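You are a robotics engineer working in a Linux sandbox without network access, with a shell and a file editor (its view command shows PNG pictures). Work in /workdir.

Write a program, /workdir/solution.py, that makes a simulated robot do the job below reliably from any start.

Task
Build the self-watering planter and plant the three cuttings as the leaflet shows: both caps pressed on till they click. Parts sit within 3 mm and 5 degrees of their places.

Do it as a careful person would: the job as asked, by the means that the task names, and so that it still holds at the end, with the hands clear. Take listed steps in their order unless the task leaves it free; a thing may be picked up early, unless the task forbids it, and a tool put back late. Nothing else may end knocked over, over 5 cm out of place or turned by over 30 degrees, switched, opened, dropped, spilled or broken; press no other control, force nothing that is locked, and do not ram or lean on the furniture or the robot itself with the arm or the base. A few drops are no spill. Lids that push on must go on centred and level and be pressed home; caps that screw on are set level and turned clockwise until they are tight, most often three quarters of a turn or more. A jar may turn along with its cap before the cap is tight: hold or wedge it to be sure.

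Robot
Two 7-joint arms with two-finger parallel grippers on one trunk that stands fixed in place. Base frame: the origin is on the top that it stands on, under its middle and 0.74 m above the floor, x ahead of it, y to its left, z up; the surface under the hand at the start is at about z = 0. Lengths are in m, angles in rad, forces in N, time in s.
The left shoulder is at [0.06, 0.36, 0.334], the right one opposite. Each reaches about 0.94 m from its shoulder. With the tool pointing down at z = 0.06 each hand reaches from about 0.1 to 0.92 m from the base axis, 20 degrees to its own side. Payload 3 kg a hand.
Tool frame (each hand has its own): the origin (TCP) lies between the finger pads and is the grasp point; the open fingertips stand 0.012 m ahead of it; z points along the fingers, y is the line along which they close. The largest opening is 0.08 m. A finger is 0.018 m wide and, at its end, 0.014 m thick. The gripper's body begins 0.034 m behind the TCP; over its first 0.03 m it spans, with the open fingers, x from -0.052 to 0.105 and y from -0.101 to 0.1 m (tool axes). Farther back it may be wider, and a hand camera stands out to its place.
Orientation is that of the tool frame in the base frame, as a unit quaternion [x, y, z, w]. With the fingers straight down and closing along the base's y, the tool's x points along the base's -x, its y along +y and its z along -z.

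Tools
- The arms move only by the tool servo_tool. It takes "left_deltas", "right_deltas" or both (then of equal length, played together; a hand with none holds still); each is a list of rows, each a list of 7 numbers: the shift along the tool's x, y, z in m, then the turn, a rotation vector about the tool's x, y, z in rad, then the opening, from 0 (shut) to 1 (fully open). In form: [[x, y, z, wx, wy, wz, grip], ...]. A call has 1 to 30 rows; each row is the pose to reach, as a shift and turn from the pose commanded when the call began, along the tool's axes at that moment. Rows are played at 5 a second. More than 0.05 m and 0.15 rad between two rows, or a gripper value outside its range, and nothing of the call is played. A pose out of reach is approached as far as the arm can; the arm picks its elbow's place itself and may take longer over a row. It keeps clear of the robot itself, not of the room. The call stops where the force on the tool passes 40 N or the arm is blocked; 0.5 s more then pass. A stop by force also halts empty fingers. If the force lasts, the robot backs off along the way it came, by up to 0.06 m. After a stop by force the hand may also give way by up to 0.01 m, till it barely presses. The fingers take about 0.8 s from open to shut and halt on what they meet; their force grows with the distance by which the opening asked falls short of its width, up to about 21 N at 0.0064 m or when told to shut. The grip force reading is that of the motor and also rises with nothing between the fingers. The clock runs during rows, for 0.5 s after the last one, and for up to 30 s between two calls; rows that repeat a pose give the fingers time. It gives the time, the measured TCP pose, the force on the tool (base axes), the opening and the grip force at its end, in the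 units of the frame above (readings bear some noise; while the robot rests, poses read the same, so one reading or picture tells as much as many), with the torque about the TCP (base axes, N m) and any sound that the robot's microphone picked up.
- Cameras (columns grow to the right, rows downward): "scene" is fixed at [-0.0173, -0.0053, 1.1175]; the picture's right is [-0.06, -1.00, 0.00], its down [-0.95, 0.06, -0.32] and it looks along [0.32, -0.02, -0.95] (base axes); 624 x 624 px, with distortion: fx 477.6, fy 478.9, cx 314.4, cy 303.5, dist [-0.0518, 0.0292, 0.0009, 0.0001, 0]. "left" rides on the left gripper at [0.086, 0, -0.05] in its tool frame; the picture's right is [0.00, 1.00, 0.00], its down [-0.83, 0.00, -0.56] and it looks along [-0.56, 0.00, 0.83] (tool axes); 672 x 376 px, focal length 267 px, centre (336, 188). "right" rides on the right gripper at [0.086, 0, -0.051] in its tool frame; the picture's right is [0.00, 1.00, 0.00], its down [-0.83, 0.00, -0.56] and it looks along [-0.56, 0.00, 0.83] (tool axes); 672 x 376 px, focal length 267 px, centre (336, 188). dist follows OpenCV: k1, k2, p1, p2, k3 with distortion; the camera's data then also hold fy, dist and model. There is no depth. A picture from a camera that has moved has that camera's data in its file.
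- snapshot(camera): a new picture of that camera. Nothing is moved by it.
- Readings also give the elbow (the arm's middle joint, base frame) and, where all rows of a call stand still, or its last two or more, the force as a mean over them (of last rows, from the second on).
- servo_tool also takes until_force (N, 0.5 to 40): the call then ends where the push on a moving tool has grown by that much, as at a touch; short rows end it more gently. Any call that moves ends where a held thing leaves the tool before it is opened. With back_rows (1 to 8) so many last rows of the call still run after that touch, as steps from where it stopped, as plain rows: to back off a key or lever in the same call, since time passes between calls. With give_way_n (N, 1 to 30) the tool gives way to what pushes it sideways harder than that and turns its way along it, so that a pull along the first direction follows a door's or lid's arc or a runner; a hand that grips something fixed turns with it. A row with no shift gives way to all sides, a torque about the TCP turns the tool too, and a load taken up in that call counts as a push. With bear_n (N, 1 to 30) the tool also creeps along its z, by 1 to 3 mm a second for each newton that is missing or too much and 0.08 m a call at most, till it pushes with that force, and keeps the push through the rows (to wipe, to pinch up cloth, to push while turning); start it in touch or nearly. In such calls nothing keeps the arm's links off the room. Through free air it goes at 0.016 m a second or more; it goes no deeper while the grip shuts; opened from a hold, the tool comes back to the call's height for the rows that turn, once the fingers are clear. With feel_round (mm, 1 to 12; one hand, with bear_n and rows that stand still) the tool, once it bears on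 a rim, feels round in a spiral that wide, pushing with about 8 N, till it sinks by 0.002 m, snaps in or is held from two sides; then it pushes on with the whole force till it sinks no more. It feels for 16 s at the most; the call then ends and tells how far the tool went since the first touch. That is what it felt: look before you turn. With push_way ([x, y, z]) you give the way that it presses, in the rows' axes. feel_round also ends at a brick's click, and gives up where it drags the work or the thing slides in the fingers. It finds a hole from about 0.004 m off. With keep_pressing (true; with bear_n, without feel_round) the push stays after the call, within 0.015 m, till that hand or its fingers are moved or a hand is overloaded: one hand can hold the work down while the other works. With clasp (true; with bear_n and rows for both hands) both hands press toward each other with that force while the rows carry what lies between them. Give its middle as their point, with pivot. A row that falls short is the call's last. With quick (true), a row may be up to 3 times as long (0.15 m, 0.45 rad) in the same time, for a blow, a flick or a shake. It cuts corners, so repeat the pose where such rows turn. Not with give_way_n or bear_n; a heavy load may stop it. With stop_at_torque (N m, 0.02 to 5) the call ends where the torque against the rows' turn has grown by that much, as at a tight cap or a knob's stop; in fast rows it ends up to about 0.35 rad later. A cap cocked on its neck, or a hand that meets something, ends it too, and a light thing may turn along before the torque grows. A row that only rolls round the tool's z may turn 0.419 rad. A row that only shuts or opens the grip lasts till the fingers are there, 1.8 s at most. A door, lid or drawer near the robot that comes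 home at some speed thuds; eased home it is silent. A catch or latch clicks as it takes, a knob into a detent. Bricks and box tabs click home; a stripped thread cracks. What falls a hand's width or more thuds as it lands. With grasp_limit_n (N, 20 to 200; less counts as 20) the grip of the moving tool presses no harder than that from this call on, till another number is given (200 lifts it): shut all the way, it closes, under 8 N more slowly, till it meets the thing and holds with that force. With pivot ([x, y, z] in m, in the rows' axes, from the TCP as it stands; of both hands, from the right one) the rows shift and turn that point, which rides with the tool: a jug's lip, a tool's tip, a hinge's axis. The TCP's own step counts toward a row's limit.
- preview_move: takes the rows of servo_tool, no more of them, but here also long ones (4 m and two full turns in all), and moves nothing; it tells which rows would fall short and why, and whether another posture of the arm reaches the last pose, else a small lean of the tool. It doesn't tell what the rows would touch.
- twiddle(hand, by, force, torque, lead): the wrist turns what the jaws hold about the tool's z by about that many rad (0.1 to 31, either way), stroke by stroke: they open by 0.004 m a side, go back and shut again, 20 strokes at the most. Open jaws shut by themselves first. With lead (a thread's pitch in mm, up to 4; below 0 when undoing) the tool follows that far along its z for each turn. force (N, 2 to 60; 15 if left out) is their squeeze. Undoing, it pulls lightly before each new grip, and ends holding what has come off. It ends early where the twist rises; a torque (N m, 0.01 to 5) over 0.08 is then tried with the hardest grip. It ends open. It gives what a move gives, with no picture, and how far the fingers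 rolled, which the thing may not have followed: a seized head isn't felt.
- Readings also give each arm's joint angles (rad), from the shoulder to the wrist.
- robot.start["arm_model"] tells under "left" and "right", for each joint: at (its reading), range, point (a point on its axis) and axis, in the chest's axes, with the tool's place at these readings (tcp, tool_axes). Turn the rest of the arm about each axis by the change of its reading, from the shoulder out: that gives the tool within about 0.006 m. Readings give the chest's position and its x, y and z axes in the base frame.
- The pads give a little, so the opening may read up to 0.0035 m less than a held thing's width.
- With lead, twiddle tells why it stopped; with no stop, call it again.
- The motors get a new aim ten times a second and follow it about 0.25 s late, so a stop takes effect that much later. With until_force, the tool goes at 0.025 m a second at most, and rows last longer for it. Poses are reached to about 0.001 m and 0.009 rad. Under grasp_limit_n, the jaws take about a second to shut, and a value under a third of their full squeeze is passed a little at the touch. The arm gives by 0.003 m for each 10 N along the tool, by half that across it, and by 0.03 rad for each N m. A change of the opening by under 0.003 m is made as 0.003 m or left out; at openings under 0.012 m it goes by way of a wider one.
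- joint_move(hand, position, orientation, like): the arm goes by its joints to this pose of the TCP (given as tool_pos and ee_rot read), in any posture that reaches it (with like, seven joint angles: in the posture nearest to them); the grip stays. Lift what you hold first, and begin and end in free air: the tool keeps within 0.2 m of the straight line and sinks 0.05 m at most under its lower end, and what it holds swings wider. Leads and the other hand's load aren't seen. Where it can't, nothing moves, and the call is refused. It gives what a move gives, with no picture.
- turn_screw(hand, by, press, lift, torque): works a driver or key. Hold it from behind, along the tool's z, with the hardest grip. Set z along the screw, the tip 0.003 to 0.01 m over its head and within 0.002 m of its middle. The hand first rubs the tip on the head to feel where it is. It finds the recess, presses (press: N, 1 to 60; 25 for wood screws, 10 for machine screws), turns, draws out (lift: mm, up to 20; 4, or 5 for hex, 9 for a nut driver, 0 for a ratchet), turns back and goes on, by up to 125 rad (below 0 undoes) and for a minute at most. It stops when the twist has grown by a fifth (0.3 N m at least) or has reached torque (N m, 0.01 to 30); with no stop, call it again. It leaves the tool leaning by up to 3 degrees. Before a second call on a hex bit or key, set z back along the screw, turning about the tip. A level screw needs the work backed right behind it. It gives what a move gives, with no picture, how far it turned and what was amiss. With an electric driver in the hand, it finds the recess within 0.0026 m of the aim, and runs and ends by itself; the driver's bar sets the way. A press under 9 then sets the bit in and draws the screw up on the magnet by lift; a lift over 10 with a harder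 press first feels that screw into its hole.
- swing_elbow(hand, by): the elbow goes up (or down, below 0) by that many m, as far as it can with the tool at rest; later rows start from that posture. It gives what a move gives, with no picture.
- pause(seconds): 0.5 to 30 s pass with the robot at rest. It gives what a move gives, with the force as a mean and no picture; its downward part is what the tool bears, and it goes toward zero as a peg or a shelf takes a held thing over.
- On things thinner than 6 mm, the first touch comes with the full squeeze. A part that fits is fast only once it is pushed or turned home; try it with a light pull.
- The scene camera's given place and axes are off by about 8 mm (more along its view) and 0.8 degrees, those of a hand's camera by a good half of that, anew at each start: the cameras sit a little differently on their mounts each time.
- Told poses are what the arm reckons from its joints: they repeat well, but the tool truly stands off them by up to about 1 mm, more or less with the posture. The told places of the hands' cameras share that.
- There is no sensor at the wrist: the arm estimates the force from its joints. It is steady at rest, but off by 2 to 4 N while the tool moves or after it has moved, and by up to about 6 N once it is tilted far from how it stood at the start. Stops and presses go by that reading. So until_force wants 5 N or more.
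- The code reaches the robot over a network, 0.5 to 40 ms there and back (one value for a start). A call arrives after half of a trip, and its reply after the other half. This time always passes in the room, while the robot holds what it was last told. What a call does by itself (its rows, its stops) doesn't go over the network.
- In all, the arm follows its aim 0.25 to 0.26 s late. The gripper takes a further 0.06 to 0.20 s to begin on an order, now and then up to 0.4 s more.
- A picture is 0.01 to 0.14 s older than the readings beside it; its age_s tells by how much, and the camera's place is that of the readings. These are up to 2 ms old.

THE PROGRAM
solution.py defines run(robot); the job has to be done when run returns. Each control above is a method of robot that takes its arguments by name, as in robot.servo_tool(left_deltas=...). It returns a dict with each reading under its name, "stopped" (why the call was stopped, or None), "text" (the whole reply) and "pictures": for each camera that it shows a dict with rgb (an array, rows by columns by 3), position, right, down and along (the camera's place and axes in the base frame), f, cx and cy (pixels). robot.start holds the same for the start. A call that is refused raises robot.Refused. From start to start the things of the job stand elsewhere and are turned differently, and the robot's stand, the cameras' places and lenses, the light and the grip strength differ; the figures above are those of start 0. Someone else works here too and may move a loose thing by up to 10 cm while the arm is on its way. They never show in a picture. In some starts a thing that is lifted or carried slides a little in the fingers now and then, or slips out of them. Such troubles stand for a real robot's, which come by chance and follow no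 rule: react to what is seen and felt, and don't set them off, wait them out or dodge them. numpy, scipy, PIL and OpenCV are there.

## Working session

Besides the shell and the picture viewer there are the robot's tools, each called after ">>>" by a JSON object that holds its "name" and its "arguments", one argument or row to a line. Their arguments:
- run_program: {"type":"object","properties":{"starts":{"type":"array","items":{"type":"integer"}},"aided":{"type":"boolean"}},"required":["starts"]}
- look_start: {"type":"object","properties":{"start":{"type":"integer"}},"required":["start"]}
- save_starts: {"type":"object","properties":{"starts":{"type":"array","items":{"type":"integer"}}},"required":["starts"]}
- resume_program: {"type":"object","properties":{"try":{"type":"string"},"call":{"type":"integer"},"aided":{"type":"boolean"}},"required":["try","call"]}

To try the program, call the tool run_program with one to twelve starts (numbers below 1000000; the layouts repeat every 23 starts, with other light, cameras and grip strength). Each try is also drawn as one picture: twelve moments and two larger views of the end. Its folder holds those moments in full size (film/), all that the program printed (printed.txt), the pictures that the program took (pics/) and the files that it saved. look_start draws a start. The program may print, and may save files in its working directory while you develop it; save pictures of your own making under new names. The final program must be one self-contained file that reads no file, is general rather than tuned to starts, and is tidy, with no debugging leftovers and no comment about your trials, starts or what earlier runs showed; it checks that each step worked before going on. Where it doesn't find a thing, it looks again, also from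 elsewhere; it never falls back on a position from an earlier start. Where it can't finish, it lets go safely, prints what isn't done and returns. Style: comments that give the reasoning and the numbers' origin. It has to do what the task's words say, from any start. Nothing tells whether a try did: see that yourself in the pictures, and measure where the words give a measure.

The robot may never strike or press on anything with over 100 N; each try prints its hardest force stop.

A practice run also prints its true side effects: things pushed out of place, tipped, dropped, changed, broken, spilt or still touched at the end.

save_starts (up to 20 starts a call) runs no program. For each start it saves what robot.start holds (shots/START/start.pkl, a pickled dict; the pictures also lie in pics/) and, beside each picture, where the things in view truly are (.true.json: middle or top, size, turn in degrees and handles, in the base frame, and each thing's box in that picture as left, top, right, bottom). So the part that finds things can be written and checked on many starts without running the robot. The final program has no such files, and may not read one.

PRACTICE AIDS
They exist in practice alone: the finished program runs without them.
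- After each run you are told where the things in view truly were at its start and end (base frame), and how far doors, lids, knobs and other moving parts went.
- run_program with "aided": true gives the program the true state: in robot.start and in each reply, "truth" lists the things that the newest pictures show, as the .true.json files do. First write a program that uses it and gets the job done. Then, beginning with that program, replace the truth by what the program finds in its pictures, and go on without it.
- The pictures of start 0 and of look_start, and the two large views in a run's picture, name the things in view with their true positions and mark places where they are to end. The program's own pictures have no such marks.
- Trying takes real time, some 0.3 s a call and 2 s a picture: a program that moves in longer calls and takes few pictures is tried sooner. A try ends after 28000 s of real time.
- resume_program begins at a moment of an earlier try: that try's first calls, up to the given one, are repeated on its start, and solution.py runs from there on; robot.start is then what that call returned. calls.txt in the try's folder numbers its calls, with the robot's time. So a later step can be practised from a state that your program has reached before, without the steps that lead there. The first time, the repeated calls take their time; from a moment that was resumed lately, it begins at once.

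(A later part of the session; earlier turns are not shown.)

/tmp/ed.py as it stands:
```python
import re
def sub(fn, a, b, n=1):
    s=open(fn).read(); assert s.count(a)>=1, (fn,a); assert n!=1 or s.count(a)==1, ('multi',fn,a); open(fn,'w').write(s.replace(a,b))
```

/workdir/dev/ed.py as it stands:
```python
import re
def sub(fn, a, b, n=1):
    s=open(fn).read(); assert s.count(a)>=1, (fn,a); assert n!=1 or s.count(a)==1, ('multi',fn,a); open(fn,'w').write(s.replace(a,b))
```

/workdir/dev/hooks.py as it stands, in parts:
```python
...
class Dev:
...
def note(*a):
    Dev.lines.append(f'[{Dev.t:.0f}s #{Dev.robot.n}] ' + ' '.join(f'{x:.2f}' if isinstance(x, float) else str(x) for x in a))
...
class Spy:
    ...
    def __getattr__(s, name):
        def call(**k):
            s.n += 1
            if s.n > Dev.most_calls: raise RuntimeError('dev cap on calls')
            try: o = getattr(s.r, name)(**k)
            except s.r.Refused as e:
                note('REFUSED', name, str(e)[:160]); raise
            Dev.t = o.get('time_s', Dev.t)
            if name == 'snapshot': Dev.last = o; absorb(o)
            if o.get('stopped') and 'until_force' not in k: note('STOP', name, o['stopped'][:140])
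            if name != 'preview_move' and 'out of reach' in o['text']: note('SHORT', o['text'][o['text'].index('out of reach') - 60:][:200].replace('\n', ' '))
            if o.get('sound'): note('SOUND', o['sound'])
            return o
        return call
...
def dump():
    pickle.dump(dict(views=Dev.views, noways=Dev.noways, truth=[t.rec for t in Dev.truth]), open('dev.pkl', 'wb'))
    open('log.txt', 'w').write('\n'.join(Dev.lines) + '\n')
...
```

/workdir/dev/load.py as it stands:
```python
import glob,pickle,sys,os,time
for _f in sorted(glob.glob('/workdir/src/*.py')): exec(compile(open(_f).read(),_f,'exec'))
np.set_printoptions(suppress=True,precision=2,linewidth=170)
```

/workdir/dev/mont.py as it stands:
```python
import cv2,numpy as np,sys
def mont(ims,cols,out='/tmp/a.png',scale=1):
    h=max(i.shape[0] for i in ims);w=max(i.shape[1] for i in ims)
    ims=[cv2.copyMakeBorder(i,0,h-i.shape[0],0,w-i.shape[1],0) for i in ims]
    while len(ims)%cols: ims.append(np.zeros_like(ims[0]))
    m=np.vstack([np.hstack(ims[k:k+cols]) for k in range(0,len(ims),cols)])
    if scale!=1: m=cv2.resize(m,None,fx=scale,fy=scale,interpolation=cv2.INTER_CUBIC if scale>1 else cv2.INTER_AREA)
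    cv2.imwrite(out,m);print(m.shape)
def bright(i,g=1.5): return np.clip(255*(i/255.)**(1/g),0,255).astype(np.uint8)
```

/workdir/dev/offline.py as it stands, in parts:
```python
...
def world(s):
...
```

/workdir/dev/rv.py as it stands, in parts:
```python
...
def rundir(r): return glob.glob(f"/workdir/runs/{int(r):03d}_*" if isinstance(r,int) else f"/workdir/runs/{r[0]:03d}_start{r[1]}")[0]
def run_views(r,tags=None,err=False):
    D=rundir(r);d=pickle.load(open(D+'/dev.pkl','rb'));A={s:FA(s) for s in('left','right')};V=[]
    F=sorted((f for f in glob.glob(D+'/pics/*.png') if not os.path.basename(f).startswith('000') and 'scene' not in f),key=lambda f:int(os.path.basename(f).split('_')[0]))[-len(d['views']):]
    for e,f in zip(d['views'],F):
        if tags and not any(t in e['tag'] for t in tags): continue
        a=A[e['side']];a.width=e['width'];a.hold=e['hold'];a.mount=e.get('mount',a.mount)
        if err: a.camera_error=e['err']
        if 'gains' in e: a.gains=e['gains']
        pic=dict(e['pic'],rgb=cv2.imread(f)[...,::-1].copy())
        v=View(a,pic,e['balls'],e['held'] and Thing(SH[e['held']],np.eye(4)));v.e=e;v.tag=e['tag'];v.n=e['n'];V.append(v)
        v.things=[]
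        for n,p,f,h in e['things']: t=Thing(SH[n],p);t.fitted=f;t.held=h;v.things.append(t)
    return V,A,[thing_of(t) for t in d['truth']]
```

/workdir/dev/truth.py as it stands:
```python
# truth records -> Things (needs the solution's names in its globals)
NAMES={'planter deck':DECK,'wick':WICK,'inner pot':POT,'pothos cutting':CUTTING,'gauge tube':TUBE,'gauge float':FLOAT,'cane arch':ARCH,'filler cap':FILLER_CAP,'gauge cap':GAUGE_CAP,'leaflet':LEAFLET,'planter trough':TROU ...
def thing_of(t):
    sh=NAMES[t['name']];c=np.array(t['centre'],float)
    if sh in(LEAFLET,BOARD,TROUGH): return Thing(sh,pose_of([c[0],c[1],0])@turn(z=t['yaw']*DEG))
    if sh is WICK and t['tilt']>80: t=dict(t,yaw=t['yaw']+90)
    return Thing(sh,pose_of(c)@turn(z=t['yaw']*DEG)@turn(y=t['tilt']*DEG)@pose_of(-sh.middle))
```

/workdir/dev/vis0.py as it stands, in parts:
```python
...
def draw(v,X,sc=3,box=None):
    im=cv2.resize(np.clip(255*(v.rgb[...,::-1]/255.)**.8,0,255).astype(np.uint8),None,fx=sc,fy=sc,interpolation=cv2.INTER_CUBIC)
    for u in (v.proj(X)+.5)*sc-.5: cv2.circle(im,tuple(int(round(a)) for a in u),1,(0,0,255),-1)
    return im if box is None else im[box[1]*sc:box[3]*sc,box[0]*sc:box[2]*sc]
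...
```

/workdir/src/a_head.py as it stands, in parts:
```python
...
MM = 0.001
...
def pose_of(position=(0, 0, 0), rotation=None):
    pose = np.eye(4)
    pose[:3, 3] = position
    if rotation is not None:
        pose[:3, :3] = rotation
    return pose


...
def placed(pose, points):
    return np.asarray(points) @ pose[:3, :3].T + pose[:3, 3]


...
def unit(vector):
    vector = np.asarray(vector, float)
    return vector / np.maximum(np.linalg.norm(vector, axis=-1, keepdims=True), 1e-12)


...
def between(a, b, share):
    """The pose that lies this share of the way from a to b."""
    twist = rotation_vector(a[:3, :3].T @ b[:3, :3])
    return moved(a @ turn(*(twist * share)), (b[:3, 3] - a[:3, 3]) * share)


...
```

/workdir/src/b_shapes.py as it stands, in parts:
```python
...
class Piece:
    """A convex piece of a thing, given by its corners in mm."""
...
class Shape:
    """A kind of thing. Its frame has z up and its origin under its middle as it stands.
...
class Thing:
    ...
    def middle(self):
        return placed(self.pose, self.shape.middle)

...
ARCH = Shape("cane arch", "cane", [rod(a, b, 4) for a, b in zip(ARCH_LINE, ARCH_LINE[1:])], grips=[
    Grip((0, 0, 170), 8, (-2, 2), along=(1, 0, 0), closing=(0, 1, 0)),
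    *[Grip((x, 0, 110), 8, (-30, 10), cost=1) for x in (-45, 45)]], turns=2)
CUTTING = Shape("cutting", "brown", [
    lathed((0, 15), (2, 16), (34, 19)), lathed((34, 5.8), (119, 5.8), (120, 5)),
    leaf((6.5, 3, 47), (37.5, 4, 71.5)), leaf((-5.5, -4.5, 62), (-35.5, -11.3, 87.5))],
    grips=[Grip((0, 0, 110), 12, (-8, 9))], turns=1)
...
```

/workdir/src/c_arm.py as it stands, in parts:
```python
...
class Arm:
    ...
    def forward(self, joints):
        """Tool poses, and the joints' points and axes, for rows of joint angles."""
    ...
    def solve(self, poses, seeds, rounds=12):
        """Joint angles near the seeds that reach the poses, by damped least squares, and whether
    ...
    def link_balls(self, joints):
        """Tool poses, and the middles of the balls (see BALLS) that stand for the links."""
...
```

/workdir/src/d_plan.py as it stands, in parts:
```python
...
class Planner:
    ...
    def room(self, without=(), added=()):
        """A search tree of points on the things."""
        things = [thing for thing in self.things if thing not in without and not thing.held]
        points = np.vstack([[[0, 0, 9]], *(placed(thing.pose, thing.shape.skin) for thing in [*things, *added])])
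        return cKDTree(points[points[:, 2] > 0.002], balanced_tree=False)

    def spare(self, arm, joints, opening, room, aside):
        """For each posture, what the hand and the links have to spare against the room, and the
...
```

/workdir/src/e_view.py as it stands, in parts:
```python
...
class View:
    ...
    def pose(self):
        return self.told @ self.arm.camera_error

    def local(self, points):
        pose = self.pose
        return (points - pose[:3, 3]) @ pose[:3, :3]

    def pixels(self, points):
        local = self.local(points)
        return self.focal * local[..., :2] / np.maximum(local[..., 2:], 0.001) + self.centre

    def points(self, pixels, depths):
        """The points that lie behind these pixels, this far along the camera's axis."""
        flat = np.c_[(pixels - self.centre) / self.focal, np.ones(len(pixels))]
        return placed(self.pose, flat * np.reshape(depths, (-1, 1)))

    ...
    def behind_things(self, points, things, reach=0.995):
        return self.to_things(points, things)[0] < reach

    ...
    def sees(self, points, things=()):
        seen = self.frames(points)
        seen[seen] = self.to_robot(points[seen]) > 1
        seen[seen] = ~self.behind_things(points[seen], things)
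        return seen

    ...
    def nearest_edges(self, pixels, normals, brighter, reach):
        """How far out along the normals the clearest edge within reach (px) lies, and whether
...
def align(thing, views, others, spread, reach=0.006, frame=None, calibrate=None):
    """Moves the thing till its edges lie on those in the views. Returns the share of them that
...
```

```bash
cd /workdir; cat > dev/trace.py <<'EOF'
# trace.py run start name : truth of all things with this name, whenever it changes
from rv import *
D=rundir((int(sys.argv[1]),int(sys.argv[2])));d=pickle.load(open(D+'/dev.pkl','rb'));last=[]
for e in d['views']:
    for t in e['truth'] or []:
        if sys.argv[3] in t['name']:
            k=(t['centre'],t['yaw'],t['tilt'])
            near=[l for l in last if np.linalg.norm(np.subtract(l[0],k[0]))<.015]
            if not near or np.linalg.norm(np.subtract(near[0][0],k[0]))>.0015 or abs(near[0][1]-k[1])>1 or abs(near[0][2]-k[2])>1:
                print(e['n'],e['side'],e['tag'],k);last=[l for l in last if l not in near]+[k]
EOF
./py dev/trace.py 19 2 cutting;  ./py dev/trace.py 19 2 arch | tail -8; echo; ./py dev/trace.py 19 7 cutting; grep "STOP" runs/019_start2/log.txt; grep -n "stopp\|force" runs/019_start2/calls.txt | head -3; grep "PLAN\|pressed" runs/019_start2/log.txt | tail -14 | cut -c1-150;  grep "PLAN" runs/019_start7/log.txt | tail -4 | cut -c1-150
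```

```text
10 left survey ([0.128, 0.163, 0.06], -4.0, 0)
10 left survey ([0.321, -0.146, 0.065], -5.0, 0)
10 left survey ([0.534, -0.259, 0.06], 145.0, 0)
605 right lifted cutting ([0.534, -0.259, 0.105], 145.0, 0)
613 right hover cutting ([0.287, 0.315, 0.155], -90.0, 1)
615 right hover cutting ([0.286, 0.314, 0.148], -89.0, 0)
621 right left cutting ([0.286, 0.312, 0.104], -88.0, 0)
640 right lifted cutting ([0.128, 0.163, 0.105], -4.0, 0)
650 right hover cutting ([0.289, 0.224, 0.155], -86.0, 0)
652 right hover cutting ([0.288, 0.224, 0.149], -86.0, 1)
658 right left cutting ([0.287, 0.225, 0.104], -86.0, 0)
667 right pick cutting ([0.287, 0.224, 0.104], -78.0, 0)
667 right pick cutting ([0.288, 0.316, 0.104], -104.0, 0)
675 right lifted cutting ([0.321, -0.147, 0.11], -5.0, 0)
684 right hover cutting ([0.288, 0.133, 0.153], -90.0, 0)
686 right hover cutting ([0.286, 0.133, 0.147], -90.0, 0)
692 right left cutting ([0.286, 0.133, 0.104], -91.0, 0)
578 right lifted cane arch ([0.415, -0.207, 0.137], -90.0, 0)
583 right hover cane arch ([0.342, 0.166, 0.188], -90.0, 0)
585 right hover cane arch ([0.342, 0.166, 0.181], -90.0, 0)
591 right left cane arch ([0.34, 0.165, 0.153], -90.0, 1)
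621 right left cutting ([0.343, 0.165, 0.153], -90.0, 1)
658 right left cutting ([0.34, 0.165, 0.153], -90.0, 1)
667 right pick cutting ([0.345, 0.305, 0.153], 90.0, 3)
667 right pick cutting ([0.345, 0.165, 0.153], -90.0, 3)

10 left survey ([0.318, -0.153, 0.065], -22.0, 0)
10 left survey ([0.096, -0.147, 0.06], -2.0, 0)
10 left survey ([0.248, -0.376, 0.06], 114.0, 0)
328 right lifted cutting ([0.094, -0.146, 0.105], -2.0, 0)
336 right hover cutting ([0.628, -0.284, 0.075], -95.0, 0)
338 right hover cutting ([0.629, -0.282, 0.074], -95.0, 1)
344 right left cutting ([0.628, -0.283, 0.06], -95.0, 0)
764 right lifted cutting ([0.628, -0.282, 0.105], -95.0, 0)
772 right hover cutting ([0.285, 0.215, 0.155], -89.0, 0)
774 right hover cutting ([0.285, 0.214, 0.147], -90.0, 0)
780 right left cutting ([0.286, 0.214, 0.104], -89.0, 0)
795 right lifted cutting ([0.317, -0.153, 0.11], -22.0, 1)
806 right hover cutting ([0.288, 0.126, 0.153], -86.0, 0)
808 right hover cutting ([0.286, 0.125, 0.148], -86.0, 0)
814 right left cutting ([0.288, 0.126, 0.104], -83.0, 0)
829 right lifted cutting ([0.248, -0.376, 0.105], 114.0, 0)
836 right hover cutting ([0.286, 0.035, 0.155], -87.0, 0)
838 right hover cutting ([0.285, 0.036, 0.148], -87.0, 1)
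844 right left cutting ([0.285, 0.035, 0.104], -88.0, 0)
[515s #346] PLAN pot left [414.6 262.9  20. ] g 0 p27y11 p27y2 1.38 True
[552s #372] PLAN pot left [423.  380.6  20. ] g 0 p24y27 p24y-66 1.34 True
[589s #399] PLAN pot left [489.9  81.3  20. ] g 0 p10y-24 p10y-59 0.44 True
[625s #425] PLAN gauge tube right [97.7 41.7 47.5] g 1 p28y56 p28y-16 1.20 True
[678s #455] PLAN gauge float left [ 235.2 -190.6   56.5] g 0 p4y174 p4y165 0.53 True
[732s #487] PLAN gauge cap left [190.3 630.7  15.2] g 0 p-29y-36 p60y61 1.10 True
[790s #527]   pressed 15 [ 1.2 -0.7  3.2] [-0.5 -0.8  1.4] False
[794s #529]   pressed 25 [ 2.5 -2.2  2.2] [-1.6 -0.3 22.3] False
[800s #531]   pressed 35 [ 1.8 -3.1  2.2] [-1.4 -1.8  4.4] True
[802s #533] PLAN cane arch left [415.3 -82.   92. ] g 0 p40y90 p40y-90 0.41 True
[843s #563] PLAN cane arch right [ 415.2 -207.5   92. ] g 0 p7y90 p7y90 0.06 True
[885s #592] PLAN cutting right [ 535.6 -261.2   60. ] g 0 p4y76 p4y-160 3.31 True
[951s #622] PLAN cutting right [127.1 164.   60. ] g 0 p51y-66 p51y-152 0.99 True
[1007s #659] PLAN cutting right [ 320.2 -145.    65.7] g 0 p38y-50 p38y-136 0.46 True
[1146s #723] PLAN cane arch right [ 407.  -302.6   91.6] g 0 p9y88 p9y90 0.04 True
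[1202s #752] PLAN cutting right [ 629.1 -281.    60. ] g 0 p-15y18 p-15y22 0.81 True
[1257s #781] PLAN cutting right [ 317.9 -150.9   66. ] g 0 p58y-79 p58y-147 1.48 True
[1311s #815] PLAN cutting right [ 247.7 -378.1   60. ] g 0 p49y21 p49y176 0.57 True
```

```bash
cd /workdir; sed -n '655,668p' runs/019_start2/calls.txt | cut -c1-420; grep "#65[5-9]\|#66[0-7]" runs/019_start2/log.txt | cut -c1-200
```

```text
655 1001.8 s servo_tool
656 1003.9 s servo_tool
657 1005.8 s servo_tool
658 1005.8 s snapshot
659 1007.4 s servo_tool
660 1010.2 s joint_move
661 1011.6 s joint_move
662 1013.8 s servo_tool
663 1015.5 s joint_move
664 1017.2 s joint_move
665 1018.9 s joint_move
666 1020.0 s servo_tool
667 1020.0 s snapshot
668 1021.4 s servo_tool
[1002s #655]   fed True [0.2 0.3 0.4] [0.1 1.9 0.8]
[1006s #658]   sits cutting 0.62 26 0.7790064 [-0.3 -0.  -0.1] 0.41 err [ 0.8 -0.  -0.1] tilt 0.2/0 yaw -89.5/-86.0
[1006s #658]   TRUE ([0.287, 0.225, 0.104], [0.044, 0.164], 0, -86.0)
[1007s #659] PLAN cutting right [ 320.2 -145.    65.7] g 0 p38y-50 p38y-136 0.46 True
[1016s #663]   posture right [ 6.2 -0.1 -6.2  0.   0.1 -0.2  0.3] [ 1.   0.   0.   2.4 -0.8  0.8 -0.4]
[1019s #665]   arrived 1 [-0.2  0.2 -0.2] 0.35
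[1020s #667]   measure cutting 0.85 112 0.3253917 [ 0.6 -0.1 -0. ] err [-0.2  0.9  0.6] tilt 0.0/0 yaw -4.9/-5.0
[1020s #667]   measure cutting 0.85 112 0.32563996 [ 0.  0. -0.] err [-0.2  0.9  0.6] tilt 0.0/0 yaw -5.0/-5.0
```

```bash
cd /workdir; export OMP_NUM_THREADS=1; cat dev/show.py; RAW=1 ./py dev/show.py 19 2 '#650,652,658,667' 1 - 2
```

```text
# ./py dev/show.py run start tagsubstr|#n,n [scale] [x0,y0,x1,y1] : views with the model edges of the map as it was at the NEXT view
from rv import *
r=(int(sys.argv[1]),int(sys.argv[2]));key=sys.argv[3];sc=int(sys.argv[4]) if len(sys.argv)>4 else 2
box=tuple(map(int,sys.argv[5].split(','))) if len(sys.argv)>5 and sys.argv[5]!='-' else None
cols=int(sys.argv[6]) if len(sys.argv)>6 else 3
V,A,T=run_views(r,err=True);ims=[]
for k,v in enumerate(V):
    if (key[0]=='#' and str(v.n) in key[1:].split(',')) or (key[0]!='#' and key in v.tag):
        v.arm.camera_error=v.e['err']
        th=[t for t in v.things if not t.held]
        if v.held:
            nx=V[k+1].e if k+1<len(V) and V[k+1].e['held'] else v.e
            th.append(Thing(v.held.shape,v.tool@nx['hold']))
        im=draw(v,[] if os.environ.get('RAW') else [t for t in th if t.shape not in(LEAFLET,)],sc,box);cv2.putText(im,f'{v.n} {v.tag}',(3,14),0,.5,(0,255,255));ims.append(im)
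mont(ims,cols)
(752, 1344, 3)
```

View /tmp/a.png

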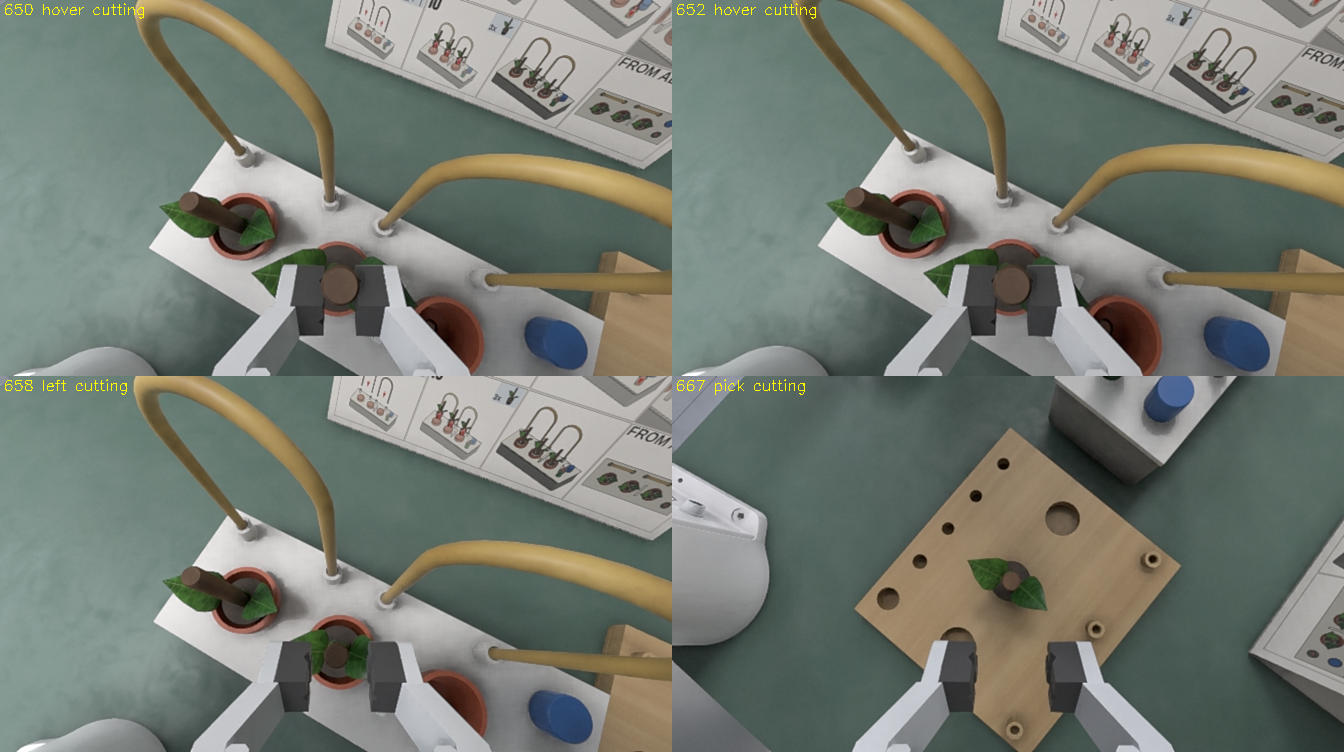

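```bash
cd /workdir; for n in pot cap tube float deck trough wick; do echo $n; ./py dev/trace.py 19 2 $n | awk '$1>590'; done; ls runs/019_start2/ runs/019_start2/film; cat runs/019_start2/printed.txt
```

```text
pot
605 right lifted cutting ([0.534, -0.259, 0.105], 145.0, 0)
613 right hover cutting ([0.287, 0.315, 0.155], -90.0, 1)
615 right hover cutting ([0.286, 0.314, 0.148], -89.0, 0)
621 right left cutting ([0.287, 0.314, 0.06], 21.0, 0)
621 right left cutting ([0.286, 0.312, 0.104], -88.0, 0)
640 right lifted cutting ([0.128, 0.163, 0.105], -4.0, 0)
650 right hover cutting ([0.289, 0.224, 0.155], -86.0, 0)
652 right hover cutting ([0.288, 0.224, 0.149], -86.0, 1)
658 right left cutting ([0.287, 0.225, 0.104], -86.0, 0)
667 right pick cutting ([0.289, 0.316, 0.06], 18.0, 0)
667 right pick cutting ([0.287, 0.224, 0.104], -78.0, 0)
667 right pick cutting ([0.287, 0.135, 0.06], 155.0, 0)
667 right pick cutting ([0.288, 0.316, 0.104], -104.0, 0)
675 right lifted cutting ([0.321, -0.147, 0.11], -5.0, 0)
684 right hover cutting ([0.288, 0.133, 0.153], -90.0, 0)
686 right hover cutting ([0.286, 0.133, 0.147], -90.0, 0)
692 right left cutting ([0.286, 0.133, 0.104], -91.0, 0)
cap
667 right pick cutting ([0.323, 0.06, 0.077], -169.0, 0)
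667 right pick cutting ([0.268, 0.061, 0.114], 66.0, 0)
tube
667 right pick cutting ([0.268, 0.061, 0.056], 109.0, 0)
float
667 right pick cutting ([0.267, 0.061, 0.065], -90.0, 0)
deck
trough
wick
667 right pick cutting ([0.287, 0.315, 0.026], -99.0, 1)
667 right pick cutting ([0.287, 0.135, 0.026], -9.0, 0)
runs/019_start2/:
calls.txt
dev.pkl
film
film.png
log.txt
pics
printed.txt
solution.py

runs/019_start2/film:
00_0s.png
01_35s.png
02_69s.png
03_137s.png
04_192s.png
05_267s.png
06_351s.png
07_486s.png
08_670s.png
09_825s.png
10_964s.png
11_1090s.png
The planter is built and planted.
```

```bash
cd /workdir; cat > /tmp/e6.py <<'EOF'
from ed import sub
f='/workdir/dev/hooks.py'
sub(f,'''            if o.get('sound'): note('SOUND', o['sound'])
''','''            if 'heard' in o['text']: note('SOUND', name, o['text'][o['text'].index('heard'):][:80].replace('\\n', ' '))
            Dev.calls.append((s.n, name, {a: b for a, b in k.items() if 'deltas' not in a}, [o.get(x + y) for x in ('left', 'right') for y in ('_joint angles', '_force', '_tool_pos')]))
''')
sub(f,'''dict(views=Dev.views,''','''dict(calls=Dev.calls, views=Dev.views,''')
open(f,'a').write('Dev.calls = []\n')
EOF
./py /tmp/e6.py
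cat > solution.py <<'EOF'
def run(robot):
    s = robot.start
    print(s['text'][:900])
    o = robot.snapshot(camera='scene')
    print([(t['name'][:9], t['centre'], t['yaw'], t['tilt']) for t in o['truth'] if 'cutt' in t['name'] or 'arch' in t['name']])
    robot.snapshot(camera='right')
EOF
```

```text
(no output)
```

>>> {"name": "resume_program", "arguments": {
  "try": "runs/019_start2",
  "call": 663,
  "aided": true
}}

```text
start 2: the program ran to its end; ended at 1016 s after 2 calls; force stops 1, the hardest at 41 N; side effects: none; picture: runs/020_start2/film.png
truly, at the start (base frame, m): planter deck middle [0.4, 0.496, 0.018], turned 0.0 degrees; wick middle [0.132, -0.057, 0.018], turned -101.0 degrees; inner pot middle [0.414, 0.262, 0.02], turned 30.0 degrees; pothos cutting middle [0.128, 0.163, 0.06], turned -4.0 degrees; wick middle [0.539, -0.087, 0.018], turned 0.0 degrees; inner pot middle [0.422, 0.38, 0.02], turned -178.0 degrees; pothos cutting middle [0.321, -0.146, 0.065], turned -5.0 degrees; wick middle [0.07, -0.228, 0.018], turned 77.0 degrees; inner pot middle [0.489, 0.081, 0.02], turned -166.0 degrees; pothos cutting middle [0.534, -0.259, 0.06], turned 145.0 degrees; gauge tube middle [0.098, 0.042, 0.048], turned 172.0 degrees; gauge float middle [0.235, -0.19, 0.058], turned -90.0 degrees; cane arch middle [0.415, -0.082, 0.092], turned -90.0 degrees; cane arch middle [0.415, -0.207, 0.092], turned -90.0 degrees; filler cap middle [0.339, 0.637, 0.01], turned -70.0 degrees; gauge cap middle [0.19, 0.631, 0.015], turned 144.0 degrees
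truly, at the end (base frame, m): planter deck middle [0.295, 0.2, 0.071], turned -90.0 degrees; inner pot middle [0.289, 0.316, 0.06], turned 18.0 degrees; pothos cutting middle [0.287, 0.224, 0.104], turned -78.0 degrees; inner pot middle [0.288, 0.225, 0.06], turned 89.0 degrees; pothos cutting middle [0.321, -0.146, 0.065], turned -5.0 degrees; wick middle [0.287, 0.135, 0.026], turned -9.0 degrees; inner pot middle [0.287, 0.135, 0.06], turned 155.0 degrees; pothos cutting middle [0.289, 0.316, 0.104], turned -104.0 degrees; gauge tube middle [0.268, 0.061, 0.056], turned 109.0 degrees; gauge float middle [0.267, 0.061, 0.065], turned -90.0 degrees; cane arch middle [0.345, 0.305, 0.153], turned 90.0 degrees; cane arch middle [0.345, 0.165, 0.153], turned -90.0 degrees; filler cap middle [0.323, 0.06, 0.077], turned -169.0 degrees; gauge cap middle [0.268, 0.061, 0.114], turned 66.0 degrees; parts board middle [0.33, -0.145, 0.015], turned -90.0 degrees; planter trough middle [0.295, 0.2, 0.03], turned -90.0 degrees
time_s: 1015.5
left_tool_pos: [0.36, 0.36, 0.72]
left_ee_rot: [0.001, 1.0, 0.002, 0.001]
left_force: [0.8, -0.4, 1.2]
left_wrist_torque: [0.21, 0.08, -0.03]
left_gripper_width: 0.0173
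left_finger_force: 0.2
left_joint angles: [0.005, -0.471, -0.002, 1.482, -0.005, 2.129, 0.0]
left_elbow: [-0.01, 0.3599, 0.653]
right_tool_pos: [0.3744, 0.0221, 0.212]
right_ee_rot: [0.817, -0.515, 0.255, -0.041]
right_force: [0.4, -0.2, 0.0]
right_wrist_torque: [-0.04, 0.34, -0.22]
right_gripper_width: 0.0257
right_finger_force: 0.1
right_joint angles: [1.058, 0.019, -0.059, 2.417, -0.777, 0.775, -0.431]
right_elbow: [0.108, -0.2861, 0.6481]
chest position: [-0.0001, 0.0002, 0.334]
chest axes: [[1.0, 0.0, 0.0], [0.0, 1.0, 0.0], [0.0, 0.0, 1.0]]
stops so far: 1, the hardest at 41 N
[('pothos cu', [0.287, 0.225, 0.104], -78.0, 1), ('pothos cu', [0.289, 0.315, 0.104], -104.0, 1), ('cane arch', [0.345, 0.305, 0.153], 90.0, 3), ('cane arch', [0.345, 0.165, 0.153], -90.0, 3)]
```

```bash
cd /workdir; cat > /tmp/p1.py <<'EOF'
from offline import *
from rv import run_views
V,A,T=run_views((19,2),['left cutting'],err=True);v=V[1]
P=world(2);P.things=v.things;arm=P.arms[1]
gate=v.e['pose']@pose_of([0,0,-.05])
q0,ok=arm.solve(gate,np.array([1.3-.087,.2,.09,2.3,-1.5,.6,-1.0]),30);q0=q0[0];print(q0,ok,gate[:3,3])
q1=np.array([1.058,0.019,-0.059,2.417,-0.777,0.775,-0.431]);q1b=q1+np.array([-.108,0,.108,0,0,0,0])
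aside=P.arms[0].joints
for name,rm in (('all',P.room()),('arch',P.room([t for t in P.things if t.shape is not ARCH]))):
  for q in (q1,q1b):
    Q=np.linspace(q0,q,9);print(name,'joint',(P.spare(arm,Q,.0257,rm,aside)[:,:2]/MM).T.round())
  p1=arm.forward(q1)[0][0];C=np.array([between(gate,p1,s) for s in np.linspace(0,1,9)]);Q=arm.solve(C,np.linspace(q0,q1,9))[0]
  print(name,'cart',(P.spare(arm,Q,.0257,rm,aside)[:,:2]/MM).T.round())
print(arm.forward(np.linspace(q0,q1,9))[0][:,:3,3].T.round(3))
for t in P.things:
    if t.fitted: print(t.shape.name,t.middle.round(3))
EOF
export OMP_NUM_THREADS=1; ./py /tmp/p1.py
```

```text
[ 1.24  0.16  0.09  2.26 -1.53  0.62 -1.01] [ True] [0.25 0.2  0.24]
all joint [[ 30.  30.  30.  16. -18.  14.  27.  27.  30.]
 [276. 269. 261. 253. 244. 236. 227. 219. 210.]]
all joint [[ 30.  30.  30.  16. -18.  14.  27.  27.  30.]
 [276. 269. 261. 252. 243. 235. 226. 218. 210.]]
all cart [[ 30.  30.  30.  30.  11.  15.  22.  28.  30.]
 [276. 269. 261. 253. 245. 236. 228. 219. 210.]]
arch joint [[ 30.  30.  30.  16. -18.  14.  27.  27.  30.]
 [276. 269. 261. 253. 244. 236. 227. 219. 210.]]
arch joint [[ 30.  30.  30.  16. -18.  14.  27.  27.  30.]
 [276. 269. 261. 252. 243. 235. 226. 218. 210.]]
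arch cart [[ 30.  30.  30.  30.  11.  15.  22.  28.  30.]
 [276. 269. 261. 253. 245. 236. 228. 219. 210.]]
[[0.25 0.27 0.29 0.31 0.33 0.34 0.36 0.37 0.37]
 [0.2  0.18 0.16 0.14 0.12 0.09 0.07 0.05 0.02]
 [0.24 0.23 0.23 0.23 0.23 0.22 0.22 0.22 0.21]]
trough [0.3  0.2  0.03]
deck [0.3  0.2  0.07]
cane arch [0.34 0.3  0.15]
cane arch [0.34 0.17 0.15]
pot [0.29 0.14 0.06]
pot [0.29 0.32 0.06]
pot [0.29 0.23 0.06]
gauge tube [0.27 0.06 0.06]
gauge float [0.27 0.06 0.06]
filler cap [0.33 0.06 0.08]
cutting [0.29 0.31 0.11]
wick [0.29 0.32 0.03]
wick [0.29 0.23 0.03]
wick [0.29 0.14 0.03]
gauge cap [0.27 0.06 0.11]
```

```bash
cd /workdir; cat >> /tmp/p1.py <<'EOF'
nf=len(P.fixed);B=v.e['balls'][nf:nf+8,:3]
best=min(((np.abs(arm.link_balls(q)[1][0,:8]-B).max(),j3,q) for j3 in np.arange(-1,1,.02) for q in [arm.solve(v.e['pose'],np.array([1.3-j3,.2,j3,2.3,-1.5,.6,-1.0]),30)[0][0]]),key=lambda t:t[0]);print(best)
q0=arm.solve(gate,best[2])[0][0]
V2,_,_=run_views((19,2),['pick cutting'],err=True);w=[x for x in V2 if x.n==667][0];B=w.e['balls'][nf:nf+8,:3]
best=min(((np.abs(arm.link_balls(q)[1][0,:8]-B).max(),j3,q) for j3 in np.arange(-1,1,.02) for q in [arm.solve(w.e['pose'],np.array([.5-j3,-.2,j3,2.5,.6,1.1,.8]),30)[0][0]]),key=lambda t:t[0]);print(best)
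Q=np.linspace(q0,best[2],25);print(Q[8]);print((P.spare(arm,Q,.0257,P.room(),aside)[:,:1]/MM).T.round())
EOF
export OMP_NUM_THREADS=1; ./py /tmp/p1.py | tail -6
```

```text
wick [0.29 0.14 0.03]
gauge cap [0.27 0.06 0.11]
(np.float64(0.00045118294038115625), np.float64(0.020000000000000906), array([ 1.25,  0.28,  0.02,  2.16, -1.61,  0.57, -0.96]))
(np.float64(0.00033809736581280614), np.float64(0.040000000000000924), array([ 0.29, -0.26,  0.04,  2.74,  0.72,  1.06,  0.72]))
[ 0.97  0.02  0.03  2.42 -0.77  0.76 -0.43]
[[ 30.  30.  30.  12. -24.  17.  27.  27.  30.  26.  26.  30.  30.  30.  30.  30.  30.  30.  25.  26.  30.  30.  30.  30.  30.]]
```

```bash
cd /workdir; cat > /tmp/p2.py <<'EOF'
from rv import *
ims=[]
for r,ns in (((19,2),(599,602,613,634,650)),((19,22),None)):
    V,A,T=run_views(r,['cutting'],err=True)
    if ns is None: ns=[v.n for v in V if v.tag.startswith(('pick','hover'))][:12:3]
    for v in V:
        if v.n in ns:
            v.arm.camera_error=v.e['err']
            c=[thing_of(t) for t in v.e['truth'] if 'cutting' in t['name']];t=min(c,key=lambda t:np.linalg.norm(t.middle-v.tool[:3,3]));t.held=True
            align(t,[v],[],[.002,.002,.0005,0,0,.003],.004)
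            u=v.pixels(placed(t.pose,[0,0,.07])).astype(int);b=(max(u[0]-75,0),max(u[1]-55,0),u[0]+75,u[1]+55)
            ims.append(draw(v,[t],3,b))
mont(ims,3)
EOF
export OMP_NUM_THREADS=1; ./py /tmp/p2.py; cat dev/leafvol.py
```

```text
(990, 1350, 3)
from offline import *
xs=np.arange(-50,50.1,1)*MM;ys=np.arange(-35,35.1,1)*MM;zs=np.arange(30,125.1,1)*MM
G=np.stack(np.meshgrid(xs,ys,zs,indexing='ij'),-1);tot=np.zeros(G.shape[:3]);tb=tot.copy();cnt=tot.copy();crops=[]
for s in range(23):
    V,A,_=run_views(RUN[s]);P=world(s);T=P.things;tr=P.all(TROUGH)[0]
    for a in A.values():
        set_gains(a,[v for v in V if v.arm is a and v.tag=='survey'])
        for reach in(.008,.003): r=align(tr,[v for v in V if v.arm is a and v.tag=='calib'],[t for t in T if t is not tr],[.003,.003,0,0,0,.02],reach,calibrate=a)
    for c in P.all(CUTTING):
        O=[t for t in T if t is not c];c=Thing(CUTTING,c.pose);r=align(c,V,O,[.003,.003,0,0,0,0],.004)
        for v in V:
            if not v.sees(placed(c.pose,[[x*MM,y*MM,.075] for x in(-40,0,40) for y in(-20,20)]),O).all(): continue
            px=v.pixels(placed(c.pose,G.reshape(-1,3))).reshape(-1,len(zs),2)
            tot+=v.sample(v.likeness(COLOURS['leaf']),px).reshape(tot.shape);tb+=v.sample(v.likeness(COLOURS['brown']),px).reshape(tot.shape);cnt+=1
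            if np.linalg.norm(v.pose[:3,3]-c.middle)<.27:
                m=v.pixels(c.middle+.015*UP).astype(int);crops.append(cv2.resize(bright(cv2.getRectSubPix(v.rgb[...,::-1].copy(),(110,110),tuple(map(float,m)))),None,fx=2.5,fy=2.5,interpolation=cv2.INTER_CUBIC))
pickle.dump((tot/cnt,tb/cnt,crops),open('/tmp/leaf.pkl','wb'));print(cnt.max(),len(crops))
```

View /tmp/a.png

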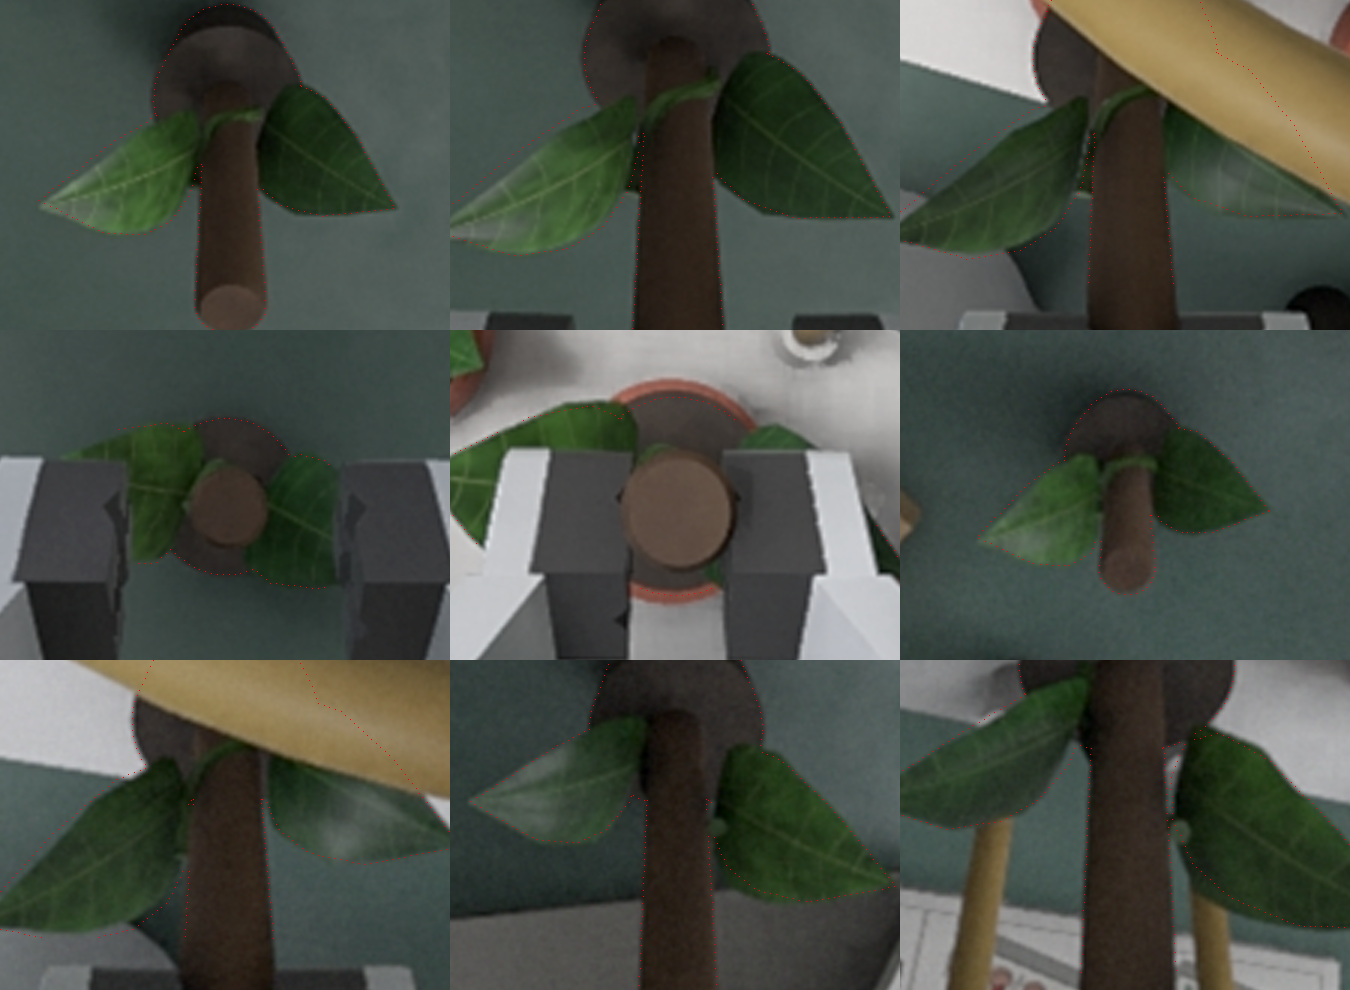

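```bash
cd /workdir; cat > dev/fit_leaf.py <<'EOF'
from rv import *
BODY=Shape('b','brown',CUTTING.body)
obs=[]
for r in ((19,2),(19,7),(19,22),(19,18),(19,17),(19,9),(19,15)):
    V,A,T=run_views(r,['inspect cutting','pick cutting'],err=True)
    groups={}
    for v in V:
        c=[t for t in v.e['truth'] if 'cutting' in t['name'] and t['tilt']==0]
        if not c: continue
        aim=v.pose[:3,3]+v.pose[:3,2]*.17
        t=min(c,key=lambda t:np.linalg.norm(t['centre']-aim))
        if np.linalg.norm(t['centre']-v.pose[:3,3])<.27: groups.setdefault((tuple(t['centre']),t['yaw'],v.tag),[t,[]])[1].append(v)
    for t,W in groups.values():
        c=thing_of(t);O=[o for o in W[0].things if np.linalg.norm(o.middle-c.middle)>.02 and not o.held]
        for k in range(2): sup=align(c,W,O,[.002,.002,.0005,0,0,0],.004)
        for v in W:
            d=Thing(CUTTING,c.pose.copy());obs.append([v,d,O])
print(len(obs))
def dense(p):   # outline of the old leaf, with more points
    c=p.corners/MM;st,tip=c[0],c[1];L=c[2:6];R=c[6:10]
    side=lambda S:[S[0],S[1],S[2],(S[2]+S[3])/2+.05*(S[2]-st),S[3],(S[3]+tip)/2+.04*(S[3]-st)]
    return np.array([st,*side(L),tip,*side(R)[::-1],st+.35*(tip-st)-[0,0,.5],st+.65*(tip-st)-[0,0,.3]])
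X=np.array([dense(p) for p in CUTTING.pieces[2:]]);X0=X.copy()
for it in range(10):
    sh=Shape('c','brown',CUTTING.body+[Piece(x,'leaf') for x in X],turns=1);J=[];E=[];sups=[]
    for v,d,O in obs:
        d.shape=sh
        if it%3==0: sups.append(align(d,[v],O,[.0005,.0005,.0002,0,0,0],.002)[0])
        for li,piece in enumerate(sh.pieces[2:]):
            corners=placed(d.pose,piece.corners);px=v.pixels(corners);loop=cv2.convexHull(px.astype(np.float32),returnPoints=False)[:,0];loop=np.r_[loop,loop[0]]
            sides=np.diff(px[loop],axis=0);marks=np.r_[0,np.cumsum(np.linalg.norm(sides,axis=1))];pl=np.interp(np.arange(.5,marks[-1],2.5),marks,np.arange(len(loop)));k=pl.astype(int);s=(pl%1)[:,None]
            P=corners[loop[k]]*(1-s)+corners[loop[k+1]]*s;N=unit(sides[k,::-1]*[1,-1])
            ok=v.sees(P,O)&~v.behind_things(v.points(v.pixels(P)+1.5*N,v.local(P)[:,2]),[d],reach=np.inf)
            if not ok.any(): continue
            P,N,k,s=P[ok],N[ok],k[ok],s[ok];o,g=v.nearest_edges(v.pixels(P),N,np.zeros(len(P)),5 if it<4 else 3)
            loc=v.local(P);pull=v.focal/loc[:,2:]*np.c_[N,-np.sum(N*loc[:,:2],1)/loc[:,2]]@v.pose[:3,:3].T@d.pose[:3,:3]*MM
            j=np.zeros((len(P),*X.shape));a=np.arange(len(P));j[a,li,loop[k]]+=pull*(1-s);j[a,li,loop[k+1]]+=pull*s
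            J.append(j.reshape(len(P),-1)[g]);E.append(o[g]-.15)
    J=np.vstack(J);E=np.concatenate(E);st=np.zeros(X.size)
    for _ in range(5):
        w=1/(1+((E-J@st)/(1.2 if it<4 else .6))**2);st=np.linalg.solve(J.T*w@J+np.eye(X.size)*12,J.T*w@E-1.5*(X-X0).ravel())
    X+=st.reshape(X.shape);print(it,len(E),np.median(np.abs(E)).round(2),np.mean(np.abs(E)<1).round(2),np.abs(st).max().round(2),np.mean(sups).round(3) if sups else '')
for x in X: print([tuple(float(a) for a in p) for p in x.round(1)])
pickle.dump(X,open('/tmp/leafX.pkl','wb'))
EOF
export OMP_NUM_THREADS=1; time ./py dev/fit_leaf.py
```

```text
154
0 11008 0.92 0.53 1.87 0.762
1 11049 0.37 0.83 0.87 
2 11028 0.32 0.86 0.36 
3 11029 0.27 0.88 0.38 0.932
4 11014 0.25 0.91 0.19 
5 11040 0.25 0.91 0.13 
6 11035 0.24 0.92 0.17 0.935
7 11032 0.24 0.92 0.17 
8 11031 0.24 0.92 0.11 
9 11038 0.24 0.92 0.08 0.935
[(7.3, 2.9, 46.7), (7.9, -5.5, 47.4), (11.1, -11.1, 52.7), (16.4, -11.2, 57.9), (20.7, -9.8, 62.4), (25.4, -6.4, 65.4), (31.3, -1.7, 68.7), (37.9, 4.1, 72.1), (31.4, 9.0, 68.7), (24.2, 14.5, 64.9), (20.6, 16.3, 61.9), (15.0, 18.0, 56.9), (10.7, 17.3, 52.6), (8.3, 12.3, 48.0), (17.4, 3.4, 55.1), (26.6, 3.6, 62.6)]
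[(-6.2, -5.2, 60.9), (-9.2, 5.5, 63.0), (-11.9, 9.1, 67.9), (-15.5, 8.7, 73.7), (-20.7, 5.5, 78.3), (-24.5, 0.9, 82.0), (-29.4, -5.2, 85.3), (-34.7, -12.1, 88.1), (-28.6, -15.1, 84.3), (-21.7, -18.4, 79.8), (-17.5, -19.4, 77.1), (-11.8, -20.8, 70.9), (-6.7, -18.0, 65.3), (-5.3, -14.2, 61.8), (-16.0, -6.9, 70.4), (-25.0, -8.9, 78.3)]
real	0m42.772s
user	0m39.206s
sys	0m0.436s
```

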